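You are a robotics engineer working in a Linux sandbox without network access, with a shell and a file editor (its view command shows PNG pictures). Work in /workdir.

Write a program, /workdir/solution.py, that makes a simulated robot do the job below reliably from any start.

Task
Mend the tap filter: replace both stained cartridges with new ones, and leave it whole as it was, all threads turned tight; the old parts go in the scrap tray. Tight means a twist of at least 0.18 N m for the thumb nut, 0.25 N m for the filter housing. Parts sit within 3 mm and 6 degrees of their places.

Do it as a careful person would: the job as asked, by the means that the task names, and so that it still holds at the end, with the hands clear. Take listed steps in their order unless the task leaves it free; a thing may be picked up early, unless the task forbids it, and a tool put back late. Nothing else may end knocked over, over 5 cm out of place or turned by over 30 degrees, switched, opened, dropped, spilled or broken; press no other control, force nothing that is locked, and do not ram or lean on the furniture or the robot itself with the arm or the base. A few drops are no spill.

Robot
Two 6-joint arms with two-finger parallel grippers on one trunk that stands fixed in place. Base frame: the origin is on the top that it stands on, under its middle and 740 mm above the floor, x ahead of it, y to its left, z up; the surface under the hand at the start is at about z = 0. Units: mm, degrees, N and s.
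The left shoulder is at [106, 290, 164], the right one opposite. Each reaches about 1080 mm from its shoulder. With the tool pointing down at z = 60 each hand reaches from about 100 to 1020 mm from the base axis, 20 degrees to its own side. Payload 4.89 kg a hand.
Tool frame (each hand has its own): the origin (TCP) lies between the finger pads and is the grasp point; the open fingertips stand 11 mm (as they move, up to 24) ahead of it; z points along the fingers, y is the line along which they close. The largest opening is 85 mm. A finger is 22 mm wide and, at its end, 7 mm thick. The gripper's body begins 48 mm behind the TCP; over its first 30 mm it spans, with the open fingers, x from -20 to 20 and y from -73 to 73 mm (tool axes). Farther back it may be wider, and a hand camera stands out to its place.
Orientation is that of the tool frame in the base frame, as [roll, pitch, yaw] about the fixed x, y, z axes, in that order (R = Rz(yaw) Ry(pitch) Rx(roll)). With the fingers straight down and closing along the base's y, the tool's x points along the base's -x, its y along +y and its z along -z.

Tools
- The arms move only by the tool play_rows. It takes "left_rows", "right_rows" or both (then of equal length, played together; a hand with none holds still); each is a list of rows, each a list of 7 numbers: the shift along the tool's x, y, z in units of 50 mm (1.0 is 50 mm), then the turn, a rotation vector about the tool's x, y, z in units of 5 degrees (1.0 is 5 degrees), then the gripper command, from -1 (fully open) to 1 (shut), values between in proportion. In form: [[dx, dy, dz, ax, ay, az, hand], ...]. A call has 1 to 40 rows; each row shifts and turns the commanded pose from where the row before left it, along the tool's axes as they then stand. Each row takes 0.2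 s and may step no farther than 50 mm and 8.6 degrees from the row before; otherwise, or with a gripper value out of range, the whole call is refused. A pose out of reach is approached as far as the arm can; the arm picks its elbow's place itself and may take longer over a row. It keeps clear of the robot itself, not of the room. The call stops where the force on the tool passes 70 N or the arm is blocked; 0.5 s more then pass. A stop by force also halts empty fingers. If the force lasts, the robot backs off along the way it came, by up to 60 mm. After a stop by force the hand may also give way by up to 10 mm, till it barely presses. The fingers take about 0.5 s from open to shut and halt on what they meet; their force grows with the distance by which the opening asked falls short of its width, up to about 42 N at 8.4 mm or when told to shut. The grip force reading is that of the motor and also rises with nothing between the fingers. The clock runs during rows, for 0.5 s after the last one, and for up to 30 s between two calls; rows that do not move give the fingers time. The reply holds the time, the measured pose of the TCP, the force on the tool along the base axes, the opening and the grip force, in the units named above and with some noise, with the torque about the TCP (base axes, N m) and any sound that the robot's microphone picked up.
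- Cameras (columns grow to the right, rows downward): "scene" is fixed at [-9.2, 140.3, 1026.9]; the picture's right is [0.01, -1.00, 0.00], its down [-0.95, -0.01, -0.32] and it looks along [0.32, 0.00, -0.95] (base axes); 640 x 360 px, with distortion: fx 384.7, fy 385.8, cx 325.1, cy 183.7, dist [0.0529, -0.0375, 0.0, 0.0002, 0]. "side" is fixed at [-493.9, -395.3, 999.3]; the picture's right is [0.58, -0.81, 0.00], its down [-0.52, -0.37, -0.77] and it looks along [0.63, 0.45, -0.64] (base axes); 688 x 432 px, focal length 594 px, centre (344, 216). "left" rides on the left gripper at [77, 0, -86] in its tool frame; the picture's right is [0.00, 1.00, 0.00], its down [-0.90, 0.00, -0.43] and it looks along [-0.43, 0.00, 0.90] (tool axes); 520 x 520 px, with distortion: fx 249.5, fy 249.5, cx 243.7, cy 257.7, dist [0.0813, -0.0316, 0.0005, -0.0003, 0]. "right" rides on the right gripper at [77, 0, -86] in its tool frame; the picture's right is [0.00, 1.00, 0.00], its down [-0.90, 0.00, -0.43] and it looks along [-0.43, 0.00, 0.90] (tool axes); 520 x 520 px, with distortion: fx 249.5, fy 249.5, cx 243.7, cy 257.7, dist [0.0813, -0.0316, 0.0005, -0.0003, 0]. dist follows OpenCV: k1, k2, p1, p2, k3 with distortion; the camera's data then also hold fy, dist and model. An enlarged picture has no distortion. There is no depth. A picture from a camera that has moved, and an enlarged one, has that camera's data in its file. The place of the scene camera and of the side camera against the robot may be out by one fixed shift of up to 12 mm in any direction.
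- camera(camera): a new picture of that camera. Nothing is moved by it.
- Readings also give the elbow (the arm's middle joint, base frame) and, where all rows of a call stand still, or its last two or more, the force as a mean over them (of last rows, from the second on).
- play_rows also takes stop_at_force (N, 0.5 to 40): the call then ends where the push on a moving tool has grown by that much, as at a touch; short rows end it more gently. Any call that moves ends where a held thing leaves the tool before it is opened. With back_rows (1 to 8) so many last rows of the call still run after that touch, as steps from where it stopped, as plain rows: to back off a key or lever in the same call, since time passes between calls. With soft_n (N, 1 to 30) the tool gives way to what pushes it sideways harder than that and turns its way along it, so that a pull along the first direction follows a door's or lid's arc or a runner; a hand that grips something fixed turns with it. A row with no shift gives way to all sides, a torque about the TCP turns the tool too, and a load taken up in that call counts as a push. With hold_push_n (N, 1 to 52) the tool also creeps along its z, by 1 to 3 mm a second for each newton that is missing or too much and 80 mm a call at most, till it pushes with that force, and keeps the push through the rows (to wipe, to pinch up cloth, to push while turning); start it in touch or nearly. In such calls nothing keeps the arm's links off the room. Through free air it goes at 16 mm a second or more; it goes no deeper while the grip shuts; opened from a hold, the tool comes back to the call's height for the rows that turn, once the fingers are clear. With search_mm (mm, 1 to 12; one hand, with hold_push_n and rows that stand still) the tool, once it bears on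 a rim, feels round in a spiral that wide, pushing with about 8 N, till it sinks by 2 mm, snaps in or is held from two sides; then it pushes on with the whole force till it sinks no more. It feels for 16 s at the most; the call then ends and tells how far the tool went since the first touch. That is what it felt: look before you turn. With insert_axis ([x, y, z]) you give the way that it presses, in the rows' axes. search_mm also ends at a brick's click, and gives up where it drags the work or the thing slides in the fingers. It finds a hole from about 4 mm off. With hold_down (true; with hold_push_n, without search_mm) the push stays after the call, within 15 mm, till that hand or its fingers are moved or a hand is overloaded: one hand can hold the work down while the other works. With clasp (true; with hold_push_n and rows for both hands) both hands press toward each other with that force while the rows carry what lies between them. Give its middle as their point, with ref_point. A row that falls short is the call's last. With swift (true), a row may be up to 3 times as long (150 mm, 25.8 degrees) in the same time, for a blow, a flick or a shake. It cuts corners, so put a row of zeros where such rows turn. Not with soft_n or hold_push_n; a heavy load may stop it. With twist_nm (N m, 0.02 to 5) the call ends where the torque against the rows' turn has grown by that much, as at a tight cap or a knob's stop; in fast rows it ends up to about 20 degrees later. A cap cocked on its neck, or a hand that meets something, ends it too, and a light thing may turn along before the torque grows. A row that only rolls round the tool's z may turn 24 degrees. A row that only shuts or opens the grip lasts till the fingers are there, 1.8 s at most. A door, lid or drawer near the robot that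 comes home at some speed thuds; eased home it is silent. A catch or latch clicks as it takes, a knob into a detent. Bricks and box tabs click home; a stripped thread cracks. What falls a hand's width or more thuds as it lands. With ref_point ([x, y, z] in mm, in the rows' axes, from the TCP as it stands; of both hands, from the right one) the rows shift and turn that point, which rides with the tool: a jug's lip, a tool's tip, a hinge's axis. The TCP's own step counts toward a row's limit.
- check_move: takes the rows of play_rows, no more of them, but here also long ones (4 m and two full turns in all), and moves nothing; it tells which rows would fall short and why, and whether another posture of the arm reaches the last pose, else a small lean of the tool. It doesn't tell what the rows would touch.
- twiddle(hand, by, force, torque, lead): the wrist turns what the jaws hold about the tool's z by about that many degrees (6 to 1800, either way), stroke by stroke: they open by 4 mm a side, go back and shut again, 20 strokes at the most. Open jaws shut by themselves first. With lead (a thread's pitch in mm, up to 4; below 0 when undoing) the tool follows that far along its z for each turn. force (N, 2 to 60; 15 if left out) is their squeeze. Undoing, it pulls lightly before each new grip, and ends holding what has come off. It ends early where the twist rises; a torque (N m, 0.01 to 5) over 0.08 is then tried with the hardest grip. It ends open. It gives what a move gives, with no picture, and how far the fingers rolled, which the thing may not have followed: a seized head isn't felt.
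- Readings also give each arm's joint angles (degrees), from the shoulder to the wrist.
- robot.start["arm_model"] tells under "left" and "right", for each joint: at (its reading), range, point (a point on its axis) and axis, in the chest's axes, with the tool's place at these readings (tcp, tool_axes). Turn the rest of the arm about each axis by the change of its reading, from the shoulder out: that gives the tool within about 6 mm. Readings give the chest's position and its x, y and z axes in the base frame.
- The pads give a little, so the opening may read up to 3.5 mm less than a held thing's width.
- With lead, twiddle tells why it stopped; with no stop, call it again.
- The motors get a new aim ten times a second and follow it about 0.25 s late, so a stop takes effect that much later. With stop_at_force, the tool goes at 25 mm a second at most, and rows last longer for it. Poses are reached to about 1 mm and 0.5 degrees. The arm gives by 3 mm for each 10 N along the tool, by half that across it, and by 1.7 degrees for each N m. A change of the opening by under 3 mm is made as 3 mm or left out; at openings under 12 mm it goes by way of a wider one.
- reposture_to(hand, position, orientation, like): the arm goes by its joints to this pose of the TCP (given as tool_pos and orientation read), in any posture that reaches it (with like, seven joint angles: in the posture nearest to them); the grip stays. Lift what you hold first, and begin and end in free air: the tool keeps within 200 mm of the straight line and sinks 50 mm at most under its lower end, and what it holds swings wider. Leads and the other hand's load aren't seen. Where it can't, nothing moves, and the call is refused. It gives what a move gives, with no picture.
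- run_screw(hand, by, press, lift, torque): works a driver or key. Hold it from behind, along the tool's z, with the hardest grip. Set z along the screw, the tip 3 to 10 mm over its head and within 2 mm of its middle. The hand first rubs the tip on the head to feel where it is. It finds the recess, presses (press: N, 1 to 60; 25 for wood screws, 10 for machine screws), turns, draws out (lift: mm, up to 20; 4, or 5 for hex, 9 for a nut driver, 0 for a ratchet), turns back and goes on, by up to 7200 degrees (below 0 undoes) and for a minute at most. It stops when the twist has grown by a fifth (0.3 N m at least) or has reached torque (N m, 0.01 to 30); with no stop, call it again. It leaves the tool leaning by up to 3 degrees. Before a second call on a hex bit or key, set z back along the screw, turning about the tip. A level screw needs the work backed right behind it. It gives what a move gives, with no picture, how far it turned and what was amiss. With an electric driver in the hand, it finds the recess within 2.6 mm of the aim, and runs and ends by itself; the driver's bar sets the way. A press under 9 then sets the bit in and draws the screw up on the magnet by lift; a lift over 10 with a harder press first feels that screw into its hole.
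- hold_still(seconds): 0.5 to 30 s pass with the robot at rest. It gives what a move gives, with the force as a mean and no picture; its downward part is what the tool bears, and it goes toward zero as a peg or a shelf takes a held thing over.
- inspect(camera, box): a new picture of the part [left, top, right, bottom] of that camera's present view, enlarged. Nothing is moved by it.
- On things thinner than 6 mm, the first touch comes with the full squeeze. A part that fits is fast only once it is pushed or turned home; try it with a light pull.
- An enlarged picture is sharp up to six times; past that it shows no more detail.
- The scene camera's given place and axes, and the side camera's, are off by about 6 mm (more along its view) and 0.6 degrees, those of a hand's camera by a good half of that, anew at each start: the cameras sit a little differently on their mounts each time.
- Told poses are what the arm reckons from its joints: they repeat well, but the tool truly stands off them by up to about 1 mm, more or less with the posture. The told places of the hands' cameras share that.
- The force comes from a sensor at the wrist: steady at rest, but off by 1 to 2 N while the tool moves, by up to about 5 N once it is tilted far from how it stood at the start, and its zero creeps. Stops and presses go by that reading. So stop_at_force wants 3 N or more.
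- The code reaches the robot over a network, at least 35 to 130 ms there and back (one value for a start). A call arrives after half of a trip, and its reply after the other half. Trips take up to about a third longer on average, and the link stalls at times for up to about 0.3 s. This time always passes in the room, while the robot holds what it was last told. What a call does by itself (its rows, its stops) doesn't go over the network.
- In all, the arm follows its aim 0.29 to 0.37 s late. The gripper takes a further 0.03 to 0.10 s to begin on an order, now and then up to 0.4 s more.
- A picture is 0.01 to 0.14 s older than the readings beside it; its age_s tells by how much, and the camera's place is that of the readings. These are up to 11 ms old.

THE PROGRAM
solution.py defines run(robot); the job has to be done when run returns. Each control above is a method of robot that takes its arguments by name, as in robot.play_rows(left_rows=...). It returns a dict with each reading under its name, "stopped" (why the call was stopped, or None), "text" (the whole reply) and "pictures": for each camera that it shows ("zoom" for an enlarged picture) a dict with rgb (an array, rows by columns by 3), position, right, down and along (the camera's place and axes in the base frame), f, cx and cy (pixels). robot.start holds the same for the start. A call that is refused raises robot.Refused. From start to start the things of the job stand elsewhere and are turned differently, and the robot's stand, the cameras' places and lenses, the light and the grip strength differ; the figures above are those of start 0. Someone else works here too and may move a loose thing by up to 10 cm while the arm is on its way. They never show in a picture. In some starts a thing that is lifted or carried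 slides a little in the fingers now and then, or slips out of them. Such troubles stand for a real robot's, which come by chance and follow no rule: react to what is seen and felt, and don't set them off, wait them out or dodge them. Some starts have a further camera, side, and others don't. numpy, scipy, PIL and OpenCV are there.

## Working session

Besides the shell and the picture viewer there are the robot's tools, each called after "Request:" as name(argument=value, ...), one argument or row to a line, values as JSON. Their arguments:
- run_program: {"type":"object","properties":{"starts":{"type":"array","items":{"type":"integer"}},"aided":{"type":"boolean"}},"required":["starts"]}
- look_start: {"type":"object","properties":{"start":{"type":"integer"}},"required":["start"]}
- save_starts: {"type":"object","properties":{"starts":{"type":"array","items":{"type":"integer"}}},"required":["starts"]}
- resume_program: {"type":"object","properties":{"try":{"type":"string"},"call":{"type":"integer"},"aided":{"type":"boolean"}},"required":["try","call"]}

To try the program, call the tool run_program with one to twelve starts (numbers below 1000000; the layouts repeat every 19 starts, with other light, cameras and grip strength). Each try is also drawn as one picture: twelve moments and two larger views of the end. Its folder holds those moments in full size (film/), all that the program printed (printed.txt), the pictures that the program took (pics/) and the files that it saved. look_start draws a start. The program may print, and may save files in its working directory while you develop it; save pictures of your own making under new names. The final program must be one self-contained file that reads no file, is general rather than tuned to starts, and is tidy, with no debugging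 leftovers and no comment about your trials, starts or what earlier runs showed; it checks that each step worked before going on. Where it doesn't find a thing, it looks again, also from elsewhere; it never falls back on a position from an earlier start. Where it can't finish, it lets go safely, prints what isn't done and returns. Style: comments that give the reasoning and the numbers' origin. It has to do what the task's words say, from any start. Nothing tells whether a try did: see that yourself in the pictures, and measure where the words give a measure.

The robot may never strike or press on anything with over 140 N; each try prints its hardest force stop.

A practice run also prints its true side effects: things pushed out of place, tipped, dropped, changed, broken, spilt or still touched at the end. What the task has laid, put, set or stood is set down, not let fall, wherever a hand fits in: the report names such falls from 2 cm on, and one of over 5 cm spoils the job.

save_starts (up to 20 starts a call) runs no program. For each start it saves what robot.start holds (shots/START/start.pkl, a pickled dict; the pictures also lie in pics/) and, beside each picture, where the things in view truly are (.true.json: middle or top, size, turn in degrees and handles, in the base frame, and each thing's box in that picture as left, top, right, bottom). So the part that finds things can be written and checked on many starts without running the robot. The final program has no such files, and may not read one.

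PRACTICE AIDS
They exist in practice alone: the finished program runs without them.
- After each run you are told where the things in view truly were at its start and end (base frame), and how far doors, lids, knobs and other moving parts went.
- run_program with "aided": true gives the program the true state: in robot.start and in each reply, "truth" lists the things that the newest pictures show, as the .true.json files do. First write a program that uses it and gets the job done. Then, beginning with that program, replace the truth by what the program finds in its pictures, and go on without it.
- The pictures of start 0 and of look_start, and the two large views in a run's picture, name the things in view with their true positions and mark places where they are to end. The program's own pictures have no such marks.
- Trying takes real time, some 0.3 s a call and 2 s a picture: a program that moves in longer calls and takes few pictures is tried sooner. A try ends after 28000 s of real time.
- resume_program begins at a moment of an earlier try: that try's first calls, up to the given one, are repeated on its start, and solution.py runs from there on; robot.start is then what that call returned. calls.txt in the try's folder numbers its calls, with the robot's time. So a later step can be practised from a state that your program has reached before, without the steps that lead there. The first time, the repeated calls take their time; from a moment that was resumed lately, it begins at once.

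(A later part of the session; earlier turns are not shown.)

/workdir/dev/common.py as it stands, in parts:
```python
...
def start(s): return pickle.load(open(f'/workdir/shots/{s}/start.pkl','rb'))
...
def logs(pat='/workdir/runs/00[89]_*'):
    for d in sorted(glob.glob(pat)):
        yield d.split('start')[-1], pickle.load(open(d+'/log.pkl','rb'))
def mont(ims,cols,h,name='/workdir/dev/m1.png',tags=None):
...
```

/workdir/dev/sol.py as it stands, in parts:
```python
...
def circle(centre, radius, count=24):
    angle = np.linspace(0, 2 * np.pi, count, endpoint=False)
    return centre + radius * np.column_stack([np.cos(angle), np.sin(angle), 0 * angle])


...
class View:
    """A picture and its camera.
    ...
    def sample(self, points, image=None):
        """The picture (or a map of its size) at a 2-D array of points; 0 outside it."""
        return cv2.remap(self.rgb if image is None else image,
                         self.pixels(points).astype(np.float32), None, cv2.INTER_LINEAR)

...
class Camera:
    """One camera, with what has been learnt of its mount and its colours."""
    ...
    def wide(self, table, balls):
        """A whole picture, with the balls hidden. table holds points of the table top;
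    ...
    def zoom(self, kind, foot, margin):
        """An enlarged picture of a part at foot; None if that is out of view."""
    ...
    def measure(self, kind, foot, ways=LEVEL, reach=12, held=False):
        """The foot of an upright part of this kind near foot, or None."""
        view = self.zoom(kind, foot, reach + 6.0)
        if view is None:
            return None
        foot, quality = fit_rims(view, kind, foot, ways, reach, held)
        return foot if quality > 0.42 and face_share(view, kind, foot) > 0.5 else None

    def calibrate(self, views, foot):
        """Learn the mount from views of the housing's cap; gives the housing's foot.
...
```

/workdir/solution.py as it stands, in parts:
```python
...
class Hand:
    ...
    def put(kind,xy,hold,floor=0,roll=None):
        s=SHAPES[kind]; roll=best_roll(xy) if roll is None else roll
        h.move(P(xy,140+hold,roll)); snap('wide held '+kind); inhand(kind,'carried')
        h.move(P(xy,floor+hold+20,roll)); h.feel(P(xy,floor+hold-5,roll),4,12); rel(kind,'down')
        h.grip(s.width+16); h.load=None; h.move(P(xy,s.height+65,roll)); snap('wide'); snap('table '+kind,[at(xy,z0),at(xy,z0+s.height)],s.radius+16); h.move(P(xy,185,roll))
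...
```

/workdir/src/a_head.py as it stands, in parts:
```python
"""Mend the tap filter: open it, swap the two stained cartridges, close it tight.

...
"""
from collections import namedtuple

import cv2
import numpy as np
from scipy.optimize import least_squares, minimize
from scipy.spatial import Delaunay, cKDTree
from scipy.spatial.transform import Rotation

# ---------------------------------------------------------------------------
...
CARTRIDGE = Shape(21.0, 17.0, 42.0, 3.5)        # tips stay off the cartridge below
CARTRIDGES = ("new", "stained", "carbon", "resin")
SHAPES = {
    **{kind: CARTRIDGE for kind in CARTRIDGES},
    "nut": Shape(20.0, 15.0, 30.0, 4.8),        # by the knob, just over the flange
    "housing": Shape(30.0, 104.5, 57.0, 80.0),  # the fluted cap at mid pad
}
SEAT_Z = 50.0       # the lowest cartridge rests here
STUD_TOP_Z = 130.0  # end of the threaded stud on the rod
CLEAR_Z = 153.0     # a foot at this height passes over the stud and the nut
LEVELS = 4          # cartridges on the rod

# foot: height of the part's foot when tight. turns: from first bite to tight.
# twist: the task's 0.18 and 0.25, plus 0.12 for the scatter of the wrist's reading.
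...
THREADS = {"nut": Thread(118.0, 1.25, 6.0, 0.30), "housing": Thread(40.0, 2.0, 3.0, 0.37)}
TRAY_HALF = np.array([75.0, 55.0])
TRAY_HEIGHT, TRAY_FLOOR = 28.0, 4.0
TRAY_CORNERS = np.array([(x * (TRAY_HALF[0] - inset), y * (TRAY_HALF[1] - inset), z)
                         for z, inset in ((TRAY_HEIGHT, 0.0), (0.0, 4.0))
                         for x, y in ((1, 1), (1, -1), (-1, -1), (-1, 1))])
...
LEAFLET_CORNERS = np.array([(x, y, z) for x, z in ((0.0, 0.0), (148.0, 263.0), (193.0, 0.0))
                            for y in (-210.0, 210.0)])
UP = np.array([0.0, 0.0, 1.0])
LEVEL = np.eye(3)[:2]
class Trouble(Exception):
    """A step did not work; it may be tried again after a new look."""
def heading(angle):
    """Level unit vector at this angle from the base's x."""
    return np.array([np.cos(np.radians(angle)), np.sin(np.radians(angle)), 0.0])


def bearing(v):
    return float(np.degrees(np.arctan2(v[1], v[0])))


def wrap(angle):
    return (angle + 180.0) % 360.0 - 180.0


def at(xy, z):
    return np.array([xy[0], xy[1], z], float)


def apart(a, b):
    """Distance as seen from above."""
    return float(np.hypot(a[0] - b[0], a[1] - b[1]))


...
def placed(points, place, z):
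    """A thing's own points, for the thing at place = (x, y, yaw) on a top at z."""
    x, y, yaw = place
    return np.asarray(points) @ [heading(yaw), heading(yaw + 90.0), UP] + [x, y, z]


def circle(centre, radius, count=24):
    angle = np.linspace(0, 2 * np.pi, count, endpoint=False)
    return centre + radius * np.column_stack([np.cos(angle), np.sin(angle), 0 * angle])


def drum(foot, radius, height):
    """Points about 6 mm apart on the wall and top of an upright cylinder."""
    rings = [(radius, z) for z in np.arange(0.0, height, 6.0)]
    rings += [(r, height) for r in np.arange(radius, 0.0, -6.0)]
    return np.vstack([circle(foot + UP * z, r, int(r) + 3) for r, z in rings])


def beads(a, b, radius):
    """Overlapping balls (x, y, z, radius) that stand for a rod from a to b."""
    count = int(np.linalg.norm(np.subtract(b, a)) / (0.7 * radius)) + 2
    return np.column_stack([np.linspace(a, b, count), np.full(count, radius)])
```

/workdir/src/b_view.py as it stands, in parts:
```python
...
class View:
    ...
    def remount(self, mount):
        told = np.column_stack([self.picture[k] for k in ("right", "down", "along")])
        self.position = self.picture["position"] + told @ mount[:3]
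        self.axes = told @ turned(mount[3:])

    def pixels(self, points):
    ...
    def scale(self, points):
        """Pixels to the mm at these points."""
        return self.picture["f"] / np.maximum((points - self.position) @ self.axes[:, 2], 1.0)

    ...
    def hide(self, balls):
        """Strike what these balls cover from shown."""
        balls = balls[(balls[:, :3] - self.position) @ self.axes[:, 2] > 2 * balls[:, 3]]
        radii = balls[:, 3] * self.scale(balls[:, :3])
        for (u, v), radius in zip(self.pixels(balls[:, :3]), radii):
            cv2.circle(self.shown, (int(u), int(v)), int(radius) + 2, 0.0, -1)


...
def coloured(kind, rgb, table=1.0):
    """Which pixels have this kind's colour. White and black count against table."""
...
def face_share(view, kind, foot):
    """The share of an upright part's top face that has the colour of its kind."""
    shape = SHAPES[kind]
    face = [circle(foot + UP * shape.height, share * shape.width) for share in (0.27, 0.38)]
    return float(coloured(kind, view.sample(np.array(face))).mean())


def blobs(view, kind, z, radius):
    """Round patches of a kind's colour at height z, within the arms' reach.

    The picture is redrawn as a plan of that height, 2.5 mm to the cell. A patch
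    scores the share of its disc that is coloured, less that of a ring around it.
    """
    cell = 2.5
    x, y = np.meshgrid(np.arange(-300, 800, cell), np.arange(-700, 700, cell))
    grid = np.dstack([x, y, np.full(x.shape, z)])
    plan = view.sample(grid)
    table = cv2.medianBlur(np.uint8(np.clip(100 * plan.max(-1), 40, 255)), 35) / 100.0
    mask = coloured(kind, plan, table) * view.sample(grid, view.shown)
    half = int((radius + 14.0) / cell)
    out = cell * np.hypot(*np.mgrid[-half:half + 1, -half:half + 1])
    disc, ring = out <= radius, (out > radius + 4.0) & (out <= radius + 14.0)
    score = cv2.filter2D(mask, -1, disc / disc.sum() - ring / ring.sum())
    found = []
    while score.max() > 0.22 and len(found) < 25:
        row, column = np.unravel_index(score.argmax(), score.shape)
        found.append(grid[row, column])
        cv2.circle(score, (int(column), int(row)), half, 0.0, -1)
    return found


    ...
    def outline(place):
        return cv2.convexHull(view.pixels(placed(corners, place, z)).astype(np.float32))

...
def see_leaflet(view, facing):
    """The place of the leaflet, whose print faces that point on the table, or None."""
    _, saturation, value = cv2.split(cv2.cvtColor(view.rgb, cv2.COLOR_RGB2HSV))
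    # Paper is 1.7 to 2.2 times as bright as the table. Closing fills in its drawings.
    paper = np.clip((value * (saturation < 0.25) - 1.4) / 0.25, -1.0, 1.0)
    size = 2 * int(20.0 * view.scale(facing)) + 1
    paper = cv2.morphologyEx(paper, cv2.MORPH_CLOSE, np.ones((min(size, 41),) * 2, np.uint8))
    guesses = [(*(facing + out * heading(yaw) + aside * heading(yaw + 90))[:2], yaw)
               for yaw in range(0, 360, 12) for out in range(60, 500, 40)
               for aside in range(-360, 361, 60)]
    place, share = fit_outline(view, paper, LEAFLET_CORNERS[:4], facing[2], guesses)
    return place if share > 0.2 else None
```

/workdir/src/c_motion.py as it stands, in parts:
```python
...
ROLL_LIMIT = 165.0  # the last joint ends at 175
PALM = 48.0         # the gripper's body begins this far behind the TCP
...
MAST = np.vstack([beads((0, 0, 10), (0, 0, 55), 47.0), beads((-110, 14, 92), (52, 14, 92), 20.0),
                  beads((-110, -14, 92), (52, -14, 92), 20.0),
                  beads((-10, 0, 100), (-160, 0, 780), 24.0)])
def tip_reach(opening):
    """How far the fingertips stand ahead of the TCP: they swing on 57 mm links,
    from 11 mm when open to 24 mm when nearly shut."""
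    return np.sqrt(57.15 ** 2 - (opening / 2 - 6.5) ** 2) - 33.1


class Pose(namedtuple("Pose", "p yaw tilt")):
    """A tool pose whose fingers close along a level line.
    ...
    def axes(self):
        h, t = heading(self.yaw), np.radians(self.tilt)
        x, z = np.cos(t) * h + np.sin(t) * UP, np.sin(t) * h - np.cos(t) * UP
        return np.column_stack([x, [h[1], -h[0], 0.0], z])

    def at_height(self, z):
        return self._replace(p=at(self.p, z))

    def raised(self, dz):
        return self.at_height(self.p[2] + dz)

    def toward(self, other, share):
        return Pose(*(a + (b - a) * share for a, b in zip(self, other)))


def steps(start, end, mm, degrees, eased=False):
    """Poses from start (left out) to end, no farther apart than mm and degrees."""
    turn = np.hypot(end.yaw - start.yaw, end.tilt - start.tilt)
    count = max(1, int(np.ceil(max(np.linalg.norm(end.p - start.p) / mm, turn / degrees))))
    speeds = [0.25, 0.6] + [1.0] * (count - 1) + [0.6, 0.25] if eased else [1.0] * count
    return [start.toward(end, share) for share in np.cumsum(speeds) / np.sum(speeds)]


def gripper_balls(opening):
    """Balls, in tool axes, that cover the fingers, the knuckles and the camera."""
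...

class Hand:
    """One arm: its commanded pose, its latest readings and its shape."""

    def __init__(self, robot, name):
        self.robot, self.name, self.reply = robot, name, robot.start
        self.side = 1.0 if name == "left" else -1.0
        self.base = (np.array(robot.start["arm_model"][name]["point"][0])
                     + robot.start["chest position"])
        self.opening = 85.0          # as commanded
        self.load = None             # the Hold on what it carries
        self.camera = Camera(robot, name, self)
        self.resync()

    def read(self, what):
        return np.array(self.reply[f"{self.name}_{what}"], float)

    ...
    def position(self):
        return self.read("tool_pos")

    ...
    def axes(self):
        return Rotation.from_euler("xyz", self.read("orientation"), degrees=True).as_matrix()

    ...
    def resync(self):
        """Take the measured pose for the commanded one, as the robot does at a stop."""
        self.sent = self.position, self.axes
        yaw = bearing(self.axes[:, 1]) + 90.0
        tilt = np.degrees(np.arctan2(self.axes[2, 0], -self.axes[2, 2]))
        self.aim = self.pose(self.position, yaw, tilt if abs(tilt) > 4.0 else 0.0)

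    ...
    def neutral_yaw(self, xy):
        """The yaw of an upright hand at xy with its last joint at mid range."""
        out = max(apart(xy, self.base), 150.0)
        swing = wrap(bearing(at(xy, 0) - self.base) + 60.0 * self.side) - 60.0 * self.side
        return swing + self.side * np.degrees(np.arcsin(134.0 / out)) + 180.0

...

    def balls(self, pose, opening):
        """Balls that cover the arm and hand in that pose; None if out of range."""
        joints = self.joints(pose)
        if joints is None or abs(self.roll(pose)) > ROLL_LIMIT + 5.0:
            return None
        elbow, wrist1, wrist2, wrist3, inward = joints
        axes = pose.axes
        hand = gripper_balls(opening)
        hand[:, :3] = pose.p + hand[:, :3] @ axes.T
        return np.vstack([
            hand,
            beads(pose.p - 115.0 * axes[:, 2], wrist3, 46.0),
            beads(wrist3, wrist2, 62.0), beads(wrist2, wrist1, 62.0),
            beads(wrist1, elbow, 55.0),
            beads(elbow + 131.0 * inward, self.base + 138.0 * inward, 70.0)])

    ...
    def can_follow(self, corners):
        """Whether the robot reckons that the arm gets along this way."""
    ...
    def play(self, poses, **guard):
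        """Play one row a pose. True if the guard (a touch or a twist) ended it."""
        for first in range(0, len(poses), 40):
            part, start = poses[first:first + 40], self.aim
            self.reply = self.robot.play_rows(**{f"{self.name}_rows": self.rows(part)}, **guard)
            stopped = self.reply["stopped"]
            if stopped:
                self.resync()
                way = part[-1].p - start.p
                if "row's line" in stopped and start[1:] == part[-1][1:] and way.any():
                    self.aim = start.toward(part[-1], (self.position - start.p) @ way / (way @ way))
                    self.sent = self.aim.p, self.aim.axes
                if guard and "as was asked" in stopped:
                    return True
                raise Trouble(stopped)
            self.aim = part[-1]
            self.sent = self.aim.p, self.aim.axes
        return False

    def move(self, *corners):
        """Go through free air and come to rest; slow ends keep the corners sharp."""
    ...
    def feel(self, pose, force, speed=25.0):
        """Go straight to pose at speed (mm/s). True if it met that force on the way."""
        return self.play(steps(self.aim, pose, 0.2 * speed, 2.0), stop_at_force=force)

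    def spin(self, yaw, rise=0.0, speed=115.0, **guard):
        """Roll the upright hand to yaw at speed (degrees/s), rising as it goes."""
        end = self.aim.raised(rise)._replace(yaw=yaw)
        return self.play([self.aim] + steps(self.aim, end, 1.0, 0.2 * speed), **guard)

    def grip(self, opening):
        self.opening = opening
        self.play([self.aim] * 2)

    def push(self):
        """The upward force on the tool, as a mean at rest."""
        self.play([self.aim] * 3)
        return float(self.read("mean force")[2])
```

View /workdir/dev/m1.png

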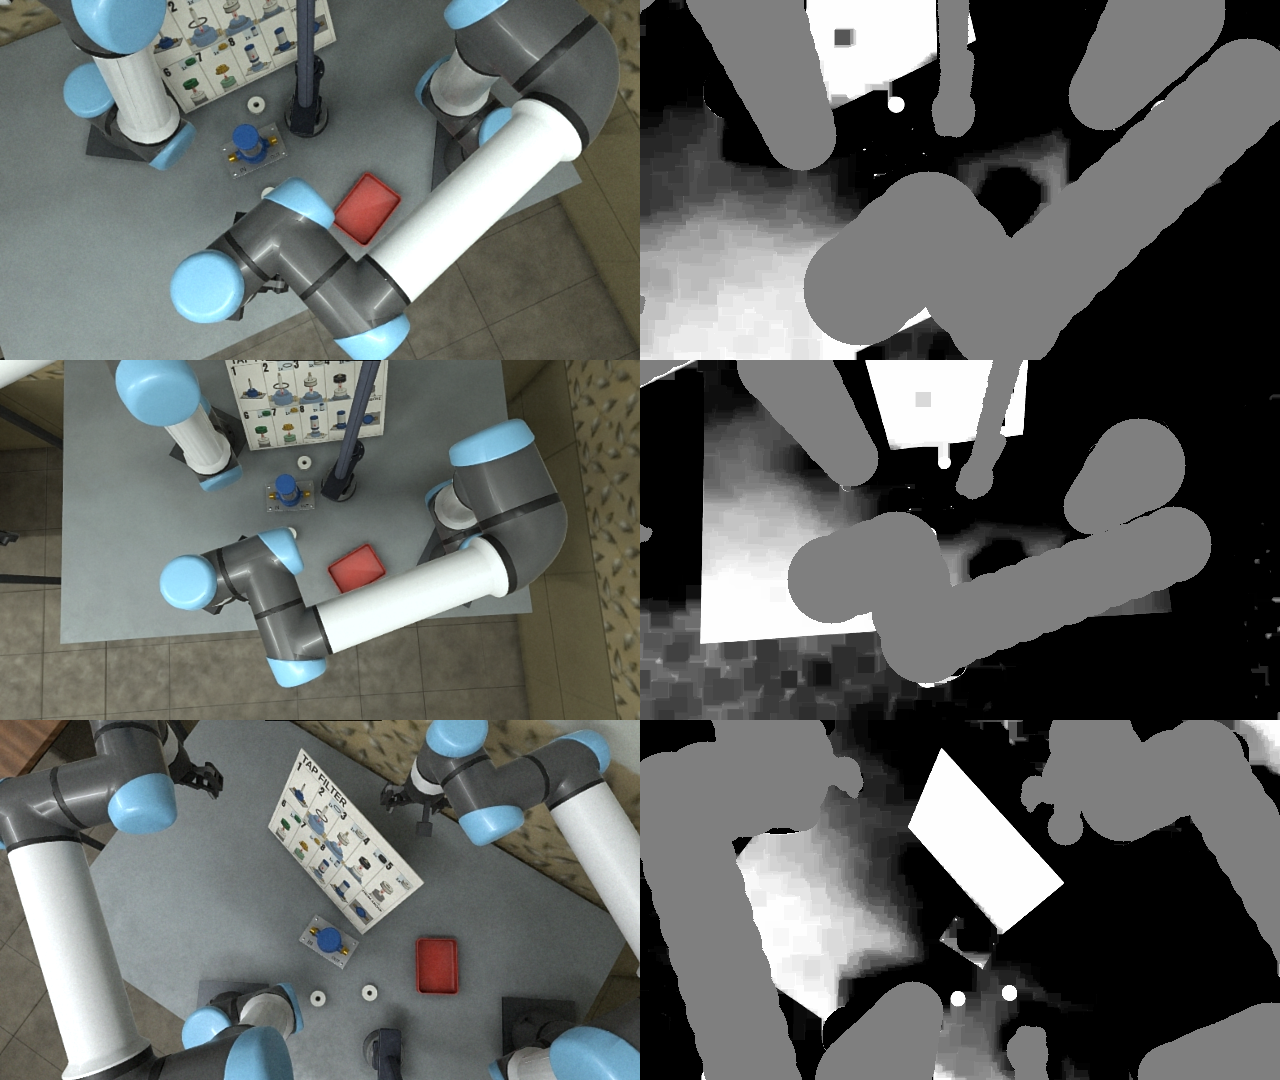

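```bash
cd /workdir && python - <<'EOF'
s=open('src/b_view.py').read()
a=s.index("    # Paper is 1.7"); b=s.index("    guesses = [(*(facing")
s=s[:a]+'''    # Paper is 1.7 to 2.2 times as bright as the table; closing fills in its drawings.
    # Sheen on the table can be as bright, but has no ink nearby.
    value *= (saturation < 0.25) * view.shown
    drawing = np.ones((2 * int(20.0 * min(view.scale(facing), 1.0)) + 1,) * 2, np.uint8)
    filled = cv2.morphologyEx(value, cv2.MORPH_CLOSE, drawing)
    ink = (filled > 1.5) & (view.rgb.max(-1) < 0.6 * filled) & (view.shown > 0)
    near_ink = cv2.dilate(np.uint8(ink), drawing, iterations=2)
    paper = np.where(near_ink, np.clip((filled - 1.4) / 0.25, -1.0, 1.0), -1.0)
'''+s[b:]
open('src/b_view.py','w').write(s)
EOF
cd dev && cat ../src/a_head.py ../src/b_view.py ../src/b2_fit.py ../src/c_motion.py > sol.py && python t10.py | sed 's/ T.*//' | awk '{printf "%s | ", $0; if(NR%3==0) print ""}'
```

```text
0 cap 0/3 [8. 0.] L [15.  5. -0.] | 1 cap 0/4 [-19.  12.] L [-22.  12.   1.] | 2 cap 0/1 [  2. -18.] L [ -1. -17.   0.] | 
3 cap 0/2 [-4.  4.] L [-9. -5. -1.] | 4 cap 0/4 [-12.  -2.] L [-9.  1. -1.] | 5 cap 0/4 [-4. 22.] L [-5. 29.  1.] | 
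6 cap 0/4 [-4. -6.] L [-2.  3. -2.] | 7 cap 0/3 [ 2. -8.] L [ 7. -9. -1.] | 8 cap 0/3 [ 8. -2.] L [12. -3. -1.] | 
9 cap 0/4 [12.  4.] L [19.  5. -1.] | 10 cap 0/1 [-3. -6.] L [3. 2. 0.] | 11 cap 0/3 [-0.  0.] L [ 2.  3. -2.] | 
12 cap 0/4 [6. 3.] L [13.  8.  1.] | 13 cap 0/2 [ -1. -14.] L= [ -50. -200.  214.] | 14 cap 0/2 [1. 0.] L [ 0.  3. -1.] | 
15 cap 0/3 [-15.  -2.] L [-13.  -0.  -0.] | 16 cap 0/4 [-2. -6.] L [ 1. -6. -0.] | 17 cap 0/3 [-2. -2.] L [-6. -6.  1.] | 
18 cap 0/1 [-12.  -6.] L [-7. -2.  0.] | 19 cap 0/2 [-4. -7.] L [-4. -2. -0.] | 20 cap 0/4 [ 4. -5.] L [ 6. -6.  0.] | 
21 cap 0/5 [-8. 16.] L [-7. 22.  1.] | 22 cap 0/1 [ 4. -8.] L [13. -7. -0.] | 23 cap 0/3 [ -4. -12.] L [ 1. -9.  0.] | 
24 cap 0/3 [ 6. -5.] L [10. -3.  0.] | 25 cap 0/2 [-6.  4.] L [-3.  6.  0.] | 26 cap 0/2 [6. 8.] L [ 9.  9. -0.] | 
27 cap 0/3 [-4.  8.] L [-3. 10. -1.] | 28 cap 0/3 [10. -3.] L [ 9. -2. -1.] | 29 cap 0/1 [-3.  2.] L [-0.  4. -1.] | 
30 cap 0/4 [2. 0.] L [ 6.  6. -1.] | 31 cap 0/2 [ 6. -7.] L [ 4. -8.  0.] | 32 cap 0/2 [ 4. 13.] L= [ -83. -113.  214.] | 
33 cap 0/3 [-2. -7.] L [-4. -8. -1.] | 34 cap 0/2 [-2. -2.] L [ 2. -0.  0.] | 35 cap 0/2 [ -4. -11.] L [-8. -9.  0.] | 
36 cap 0/4 [-2. -5.] L [ 7.  1. -0.] | 37 cap 0/3 [-12.  -4.] L [-12.  -2.   1.] | 38 cap 0/3 [-6. 10.] L [-4. 14. -0.] | 
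39 cap 0/4 [-4. -8.] L [-1. -6.  1.] | 41 cap 0/1 [4. 4.] L [7. 7. 0.] | 42 cap 0/2 [-4.  8.] L [-7. 11.  0.] | 
44 cap 0/2 [-16. -10.] L [-19. -13.   1.] | 49 cap 0/2 [-8.  2.] L [-6.  7. -1.] | 50 cap 0/3 [  3. -14.] L [  3. -11.   0.] | 
51 cap 0/3 [2. 0.] L= [ -92. -124.  214.] | 53 cap 0/3 [-10.   4.] L [-6.  6.  1.] | 54 cap 0/3 [-4. -4.] L [-6. -0.  0.] | 
60 cap 0/1 [-6.  4.] L [-3.  4. -1.] | 61 cap 0/3 [-9. -5.] L [-5. -3. -0.] | 63 cap 0/6 [-4. -6.] L [-7. -6.  0.] | 
68 cap 0/3 [2. 8.] L [ 7. 13. -1.] | 70 cap 0/3 [-11.   0.] L= [-121. -130.  214.] | 72 cap 0/4 [10. -2.] L [11.  2.  0.] | 
73 cap 0/4 [3. 6.] L [ 3. 18. -1.] | 79 cap 0/2 [-8. -4.] L [-8. -6.  0.] | 80 cap 0/2 [ 11. -15.] L [ 15. -15.  -1.] | 
89 cap 0/4 [-1.  6.] L= [ -99. -123.  215.] | 108 cap 0/4 [-6.  6.] L= [-154. -118.  228.] | 127 cap 0/3 [-4. 13.] L= [ -94. -112.  214.] | 
27.964093446731567 | 
```

```bash
cd /workdir/dev && cat > t12.py <<'EOF'
from sol import *
from common import *
ims=[];S=(3,60,32,127,16,18,1,7,14,5,11,12)
for s in S:
    st=start(s); v=View(st['pictures']['scene'],np.zeros(6))
    y,x=np.meshgrid(np.arange(1000,-1000,-4.),np.arange(1100,-600,-4.)); im=v.sample(np.dstack([x,y,0*x])).astype(np.uint8).copy()
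    P=lambda p:(int((1000-p[1])/4),int((1100-p[0])/4))
    for p,c in(((0,0),(255,255,0)),((60,420),(255,255,0)),((60,-420),(255,255,0)),((480,470),(255,0,0)),((480,-470),(255,0,0)),(st['left_tool_pos'],(0,255,0)),(st['right_tool_pos'],(0,255,0))): cv2.circle(im,P(p),4,c,-1)
    ims.append(im)
mont(ims,4,480,tags=S)
EOF
python t12.py
```

```text
(no output)
```

View /workdir/dev/m1.png

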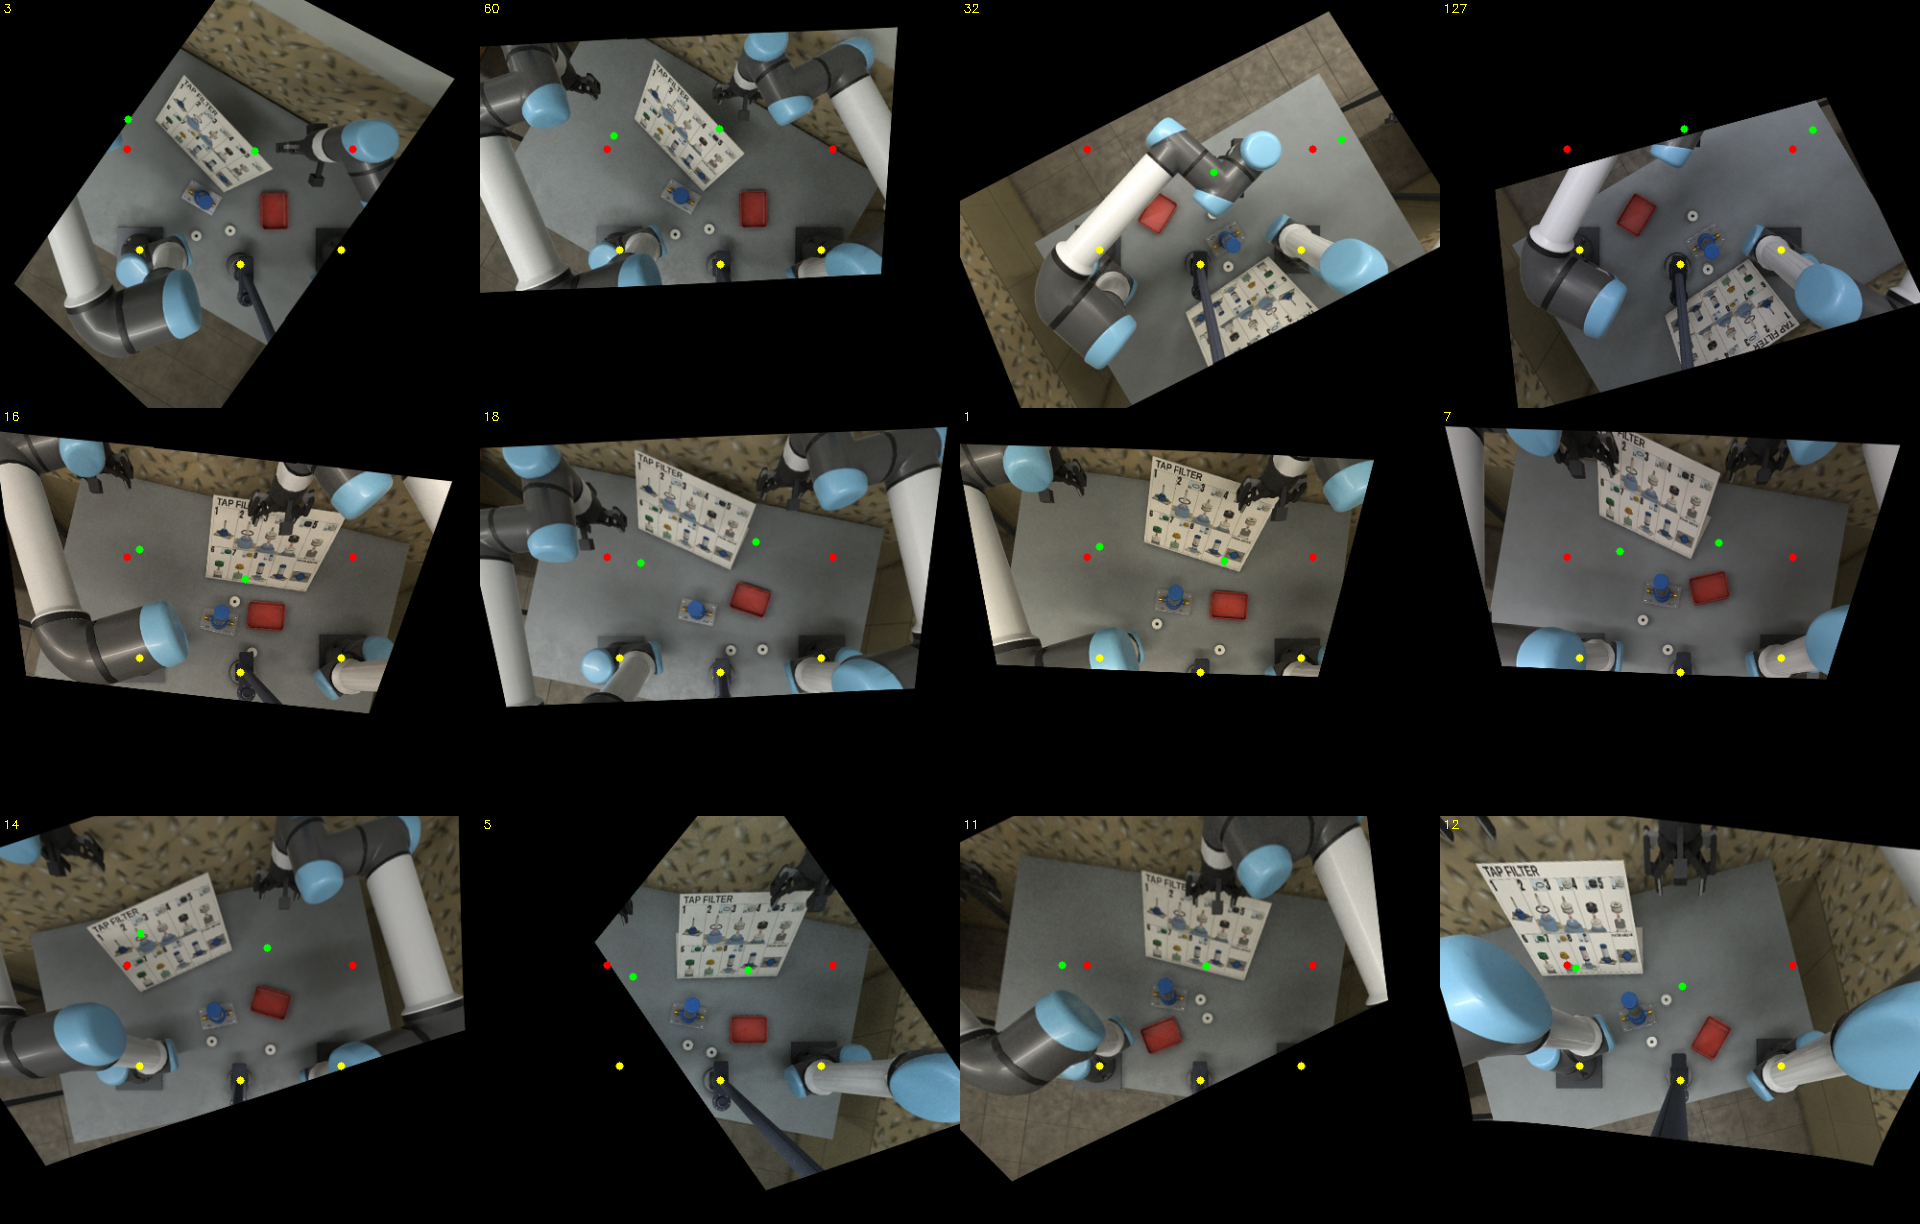

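```bash
cd /workdir/dev && cat > t13.py <<'EOF'
from sol import *
from common import *
M=pickle.load(open('mounts.pkl','rb')); ims=[]
for s,L in logs('/workdir/runs/009_start[45]'):
    z0=L[0]['z0']; c=[o for o in L[0]['truth'] if o['name']=='filter housing'][0]['centre']
    for e in [e for e in L if e['tag']=='wide'][1:4]:
        v=View(e['pic'],M[s]); y,x=np.meshgrid(np.arange(100,-100,-.5),np.arange(100,-100,-.5)); im=v.sample(np.dstack([x+c[0],y+c[1],0*x+z0+20])).astype(np.uint8).copy()
        for r in (36,50,70): cv2.circle(im,(200,200),2*r,(255,0,0),1)
        ims.append(im)
mont(ims,3,400)
EOF
python t13.py
```

```text
(no output)
```

View /workdir/dev/m1.png

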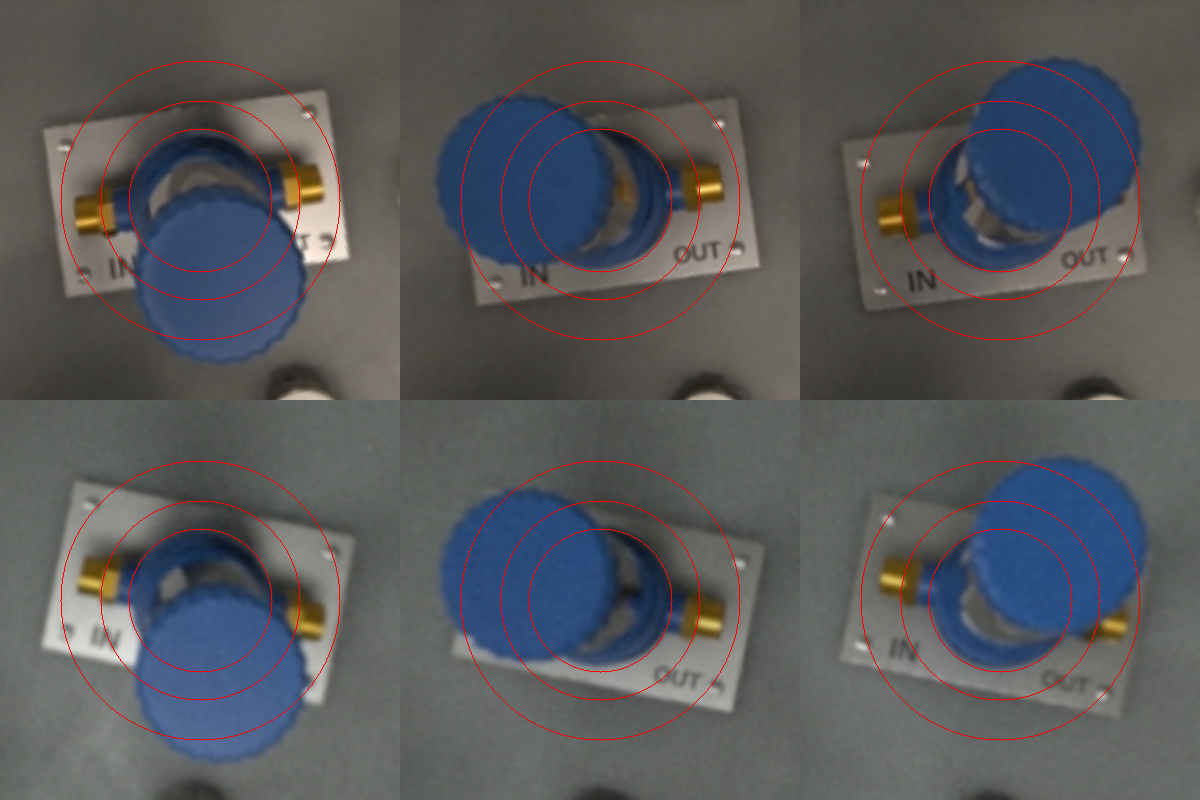

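```bash
cd /workdir && python - <<'EOF'
s=open('src/b_view.py').read()
a=s.index("def blobs(")
s=s[:a]+'''CELL = 2.5  # of a plan: about one pixel of the scene camera


def plan_grid(z):
    """The points of a plan, at height z, of all that the arms reach."""
    x, y = np.meshgrid(np.arange(-300, 800, CELL), np.arange(-700, 700, CELL))
    return np.dstack([x, y, np.full(x.shape, z)])


def blobs(view, kind, z, radius):
    """Round patches of a kind's colour at height z, the best first.

    A patch scores the share of its disc that is coloured, less that of a ring
    around it.
    """
    grid = plan_grid(z)
    plan = view.sample(grid)
    table = cv2.medianBlur(np.uint8(np.clip(100 * plan.max(-1), 40, 255)), 35) / 100.0
    mask = coloured(kind, plan, table) * view.sample(grid, view.shown)
    half = int((radius + 14.0) / CELL)
    out = CELL * np.hypot(*np.mgrid[-half:half + 1, -half:half + 1])
    disc, ring = out <= radius, (out > radius + 4.0) & (out <= radius + 14.0)
    score = cv2.filter2D(mask, -1, disc / disc.sum() - ring / ring.sum())
    found = []
    while score.max() > 0.22 and len(found) < 6:
        row, column = np.unravel_index(score.argmax(), score.shape)
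        found.append(grid[row, column])
        cv2.circle(score, (int(column), int(row)), half, 0.0, -1)
    return found


class Evidence:
    """A view in which a pixel counts +1 if it looks like a thing, -1 if it does not."""

    def __init__(self, view, votes):
        self.view = view
        self.sums = np.cumsum(votes * view.shown, axis=1, dtype=np.float32)
        self.sums[[0, -1]] = 0.0

    def within(self, corners):
        """The sum of the votes within a convex thing's outline, and its area.

        By Green's theorem that is the integral of the row sums round the outline.
        """
        hull = cv2.convexHull(self.view.pixels(corners).astype(np.float32))
        edges = np.roll(hull, -1, 0) - hull
        shares = np.linspace(0.01, 0.99, 50, dtype=np.float32)[:, None]
        sums = cv2.remap(self.sums, hull + edges * shares, None, cv2.INTER_LINEAR,
                         borderMode=cv2.BORDER_REPLICATE)
        in_pixels = np.array([sums.mean(1) @ edges[:, 0, 1], cv2.contourArea(hull) + 1.0])
        return in_pixels * (self.view.position[2] / self.view.picture["f"]) ** 2


def fit_outline(evidence, corners, z, guesses):
    """The place (x, y, yaw) at which a convex thing covers the most votes, and their mean."""

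    def tally(place):
        return sum(votes.within(placed(corners, place, z)) for votes in evidence)

    def loss(place):
        return -tally(place)[0]

    simplex = np.vstack([np.zeros(3), 10.0 * np.eye(3)])
    fits = [minimize(loss, guess, method="Nelder-Mead",
                     options={"initial_simplex": guess + simplex, "xatol": 0.2, "fatol": 1.0}).x
            for guess in sorted(guesses, key=loss)[:4]]
    place = min(fits, key=loss)
    return place, float(np.divide(*tally(place)))


def see_tray(view, z):
    """The tray's place, or None."""
    guesses = [(x, y, yaw) for x, y, _ in blobs(view, "tray", z + TRAY_HEIGHT / 2, 72.0)[:2]
               for yaw in range(0, 180, 20)]
    if not guesses:
        return None
    votes = coloured("tray", view.rgb) - 1.0 * coloured("table", view.rgb)
    place, share = fit_outline([Evidence(view, votes)], TRAY_CORNERS, z, guesses)
    return place if share > 0.55 else None


def see_leaflet(views, facing):
    """The place of the leaflet, whose print faces that point on the table, or None."""
    evidence = []
    for view in views:
        # Paper is 1.7 to 2.2 times as bright as the table; closing fills in its drawings,
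        # which are 40 mm wide. Sheen on the table can be as bright, but has no ink nearby.
        _, saturation, value = cv2.split(cv2.cvtColor(view.rgb, cv2.COLOR_RGB2HSV))
        drawing = np.ones((2 * int(20.0 * min(view.scale(facing), 1.0)) + 1,) * 2, np.uint8)
        filled = cv2.morphologyEx(value * (saturation < 0.25) * view.shown,
                                  cv2.MORPH_CLOSE, drawing)
        ink = (filled > 1.5) & (value < 0.6 * filled) & (view.shown > 0)
        near_ink = cv2.dilate(np.uint8(ink), drawing, iterations=2)
        paper = np.clip((filled - 1.4) / 0.25, -1.0, 1.0)
        evidence.append(Evidence(view, np.where(near_ink, paper, -1.0)))
    guesses = [(*(facing + out * heading(yaw) + aside * heading(yaw + 90))[:2], yaw)
               for yaw in range(0, 360, 12) for out in range(60, 500, 40)
               for aside in range(-360, 361, 60)]
    place, share = fit_outline(evidence, LEAFLET_CORNERS[:4], facing[2], guesses)
    return place if share > 0.03 else None


'''
open('src/b_view.py','w').write(s)

s=open('src/a_head.py').read()
s=s.replace("from scipy.spatial import Delaunay, cKDTree\n","from scipy.spatial import Delaunay, cKDTree\nfrom scipy.spatial.distance import cdist\n")
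s=s.replace('''# foot: height of the part's foot when tight.''','''# The filter's base stands on a plate, with a pipe fitting toward either end.
PLATE_HALF, PLATE_TOP = np.array([75.0, 45.0]), 3.0
BASE_RADIUS, FITTING_REACH, FITTING_TOP = 35.0, 62.0, 32.0

# foot: height of the part's foot when tight.''')
s=s.replace('''def circle(''','''def inside(point, place, half):
    """Whether point lies over the rectangle of these half sides at place."""
    offset = at(point, 0) - at(place, 0)
    return bool(np.all(np.abs([offset @ heading(place[2] + a) for a in (0, 90)]) < half))


def circle(''')
open('src/a_head.py','w').write(s)

s=open('src/c_motion.py').read()
s=s.replace('''class Hand:
''','''class Hold(namedtuple("Hold", "tilt offset")):
    """How an upright part sits in a hand: the hand's tilt, and its foot in tool axes."""

    @classmethod
    def on(cls, shape, tilt, tips):
        """The hold with the lowest corner of the fingers, which are 22 mm wide, tips
        over the part's foot. The part's axis crosses them 10 mm before their end."""
        sin, cos = np.sin(np.radians(tilt)), np.cos(np.radians(tilt))
        drop = tips + 10.0 * cos + 11.0 * abs(sin)
        return cls(tilt, np.array([-drop * sin, 0.0, tip_reach(shape.width) - 10.0 + drop * cos]))

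    def pose(self, foot, yaw):
        return Pose(foot - Pose(foot, yaw, self.tilt).axes @ self.offset, yaw, self.tilt)

    def foot(self, pose):
        return pose.p + pose.axes @ self.offset


class Hand:
''')
s=s.replace('''        self.load = None             # the Hold on what it carries
''','''        self.load = self.hold = None  # the part that it carries, and how
''').replace("self.opening = 85.0          #","self.opening = 85.0           #")
s=s.replace('''        self.resync()

    def read''','''        self.resync()
        self.home = self.aim

    def read''')
s=s.replace('''    def balls(self, pose, opening):
        """Balls that cover the arm and hand in that pose; None if out of range."""
        joints = self.joints(pose)
        if joints is None or abs(self.roll(pose)) > ROLL_LIMIT + 5.0:
            return None''','''    def balls(self, pose):
        """Balls that cover the hand and arm in that pose; None if out of reach."""
        joints = self.joints(pose)
        if joints is None:
            return None''').replace("hand = gripper_balls(opening)","hand = gripper_balls(self.load.shape.width if self.load else self.opening)")
s=s.replace('''    # Rows.
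''','''    def body(self):
        """Balls that cover the whole arm as it stands, with its base."""
        return np.vstack([self.balls(self.aim), beads(at(self.base, 0), self.base, 76.0)])

    # Rows.
''')
s=s.replace('''            self.sent = self.aim.p, self.aim.axes
        return False
''','''            self.sent = self.aim.p, self.aim.axes
            if self.load and not self.holds(self.load):
                raise Trouble("it has slipped from the fingers")
        return False
''')
s=s.replace('''    def push(self):
        """The upward force on the tool, as a mean at rest."""
        self.play([self.aim] * 3)
        return float(self.read("mean force")[2])
''','''    def holds(self, part):
        """Whether the opening is the part's width, less up to 3.5 mm that the pads give."""
        return -3.5 < self.width - part.shape.width < 2.0

    def twist(self):
        """The twist about the upright against tightening: the mean of three readings."""
        readings = []
        for _ in range(3):
            self.reply = self.robot.hold_still(seconds=0.5)
            readings.append(self.read("wrist_torque")[2])
        return float(np.mean(readings))
''')
open('src/c_motion.py','w').write(s)
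EOF
cat > src/d_bench.py <<'EOF'
# ---------------------------------------------------------------------------
# The bench: where things are, how to get there, and looking for them
# ---------------------------------------------------------------------------

HIGH_Z = 400.0  # a hand at this height is above everything, the leaflet too


class Part:
    """A piece of the filter and what is known of it."""

    def __init__(self, kind, foot, seat=None):
        self.kind, self.shape, self.thread = kind, SHAPES[kind], THREADS.get(kind)
        self.foot = foot  # where it was last known to stand
        self.seat = seat  # its foot in the whole filter
        self.turns = self.thread.turns if self.thread else 0.0  # by which it is screwed on
        self.lost = seat is None

    def __str__(self):
        return self.kind + (" cartridge" if self.kind in CARTRIDGES else "")

    @property
    def rest(self):
        """Its foot on the filter, as far as it is screwed on now."""
        lead = (self.thread.turns - self.turns) * self.thread.pitch if self.thread else 0.0
        return self.seat + UP * lead


class Obstacles:
    """What one arm has to keep off: points on the things, and balls for the robot."""

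    def __init__(self, hand, points, balls, floor):
        self.hand, self.tree, self.balls, self.floor = hand, cKDTree(points), balls, floor

    def room(self, poses, loaded=False):
        """The narrowest gap over these poses, in margins: under 1 is too narrow.

        The margin is 3 mm for a fingertip and grows to 13 mm for the thick links.
        """
        least = np.inf
        for pose in poses:
            balls = self.hand.balls(pose)
            if balls is None or abs(self.hand.roll(pose)) > ROLL_LIMIT + 5.0:
                return -np.inf
            if loaded:  # thick balls round its underside, as it may slide down
                rim = circle(self.hand.hold.foot(pose), self.hand.load.shape.radius - 6.0, 8)
                balls = np.vstack([balls, np.column_stack([rim, np.full(8, 12.0)])])
            centres, radii = balls[:, :3], balls[:, 3]
            reach = np.minimum.reduce([
                self.tree.query(centres, distance_upper_bound=120.0)[0],
                (cdist(centres, self.balls[:, :3]) - self.balls[:, 3]).min(1),
                np.where(radii > 15.0, centres[:, 2] - self.floor, np.inf)])
            least = min(least, ((reach - radii) / (2.25 + 0.15 * radii)).min())
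            if least < 0.0:
                break
        return least


class Bench:
    """The robot and its map of the table."""

    def __init__(self, robot):
        self.robot = robot
        self.worker, self.helper = Hand(robot, "right"), Hand(robot, "left")
        self.fixed = [Camera(robot, name) for name in ("scene", "side")
                      if name in robot.start["pictures"]]
        # Where the rod's axis meets the table; until it is seen, the middle of the room
        # between the arms.
        self.axis = np.array([220.0, 0.0, 0.0])
        self.plate = self.tray = self.leaflet = None  # places: (x, y, yaw)
        self.table = None                             # points known to lie well on the table
        self.parts = []

    @property
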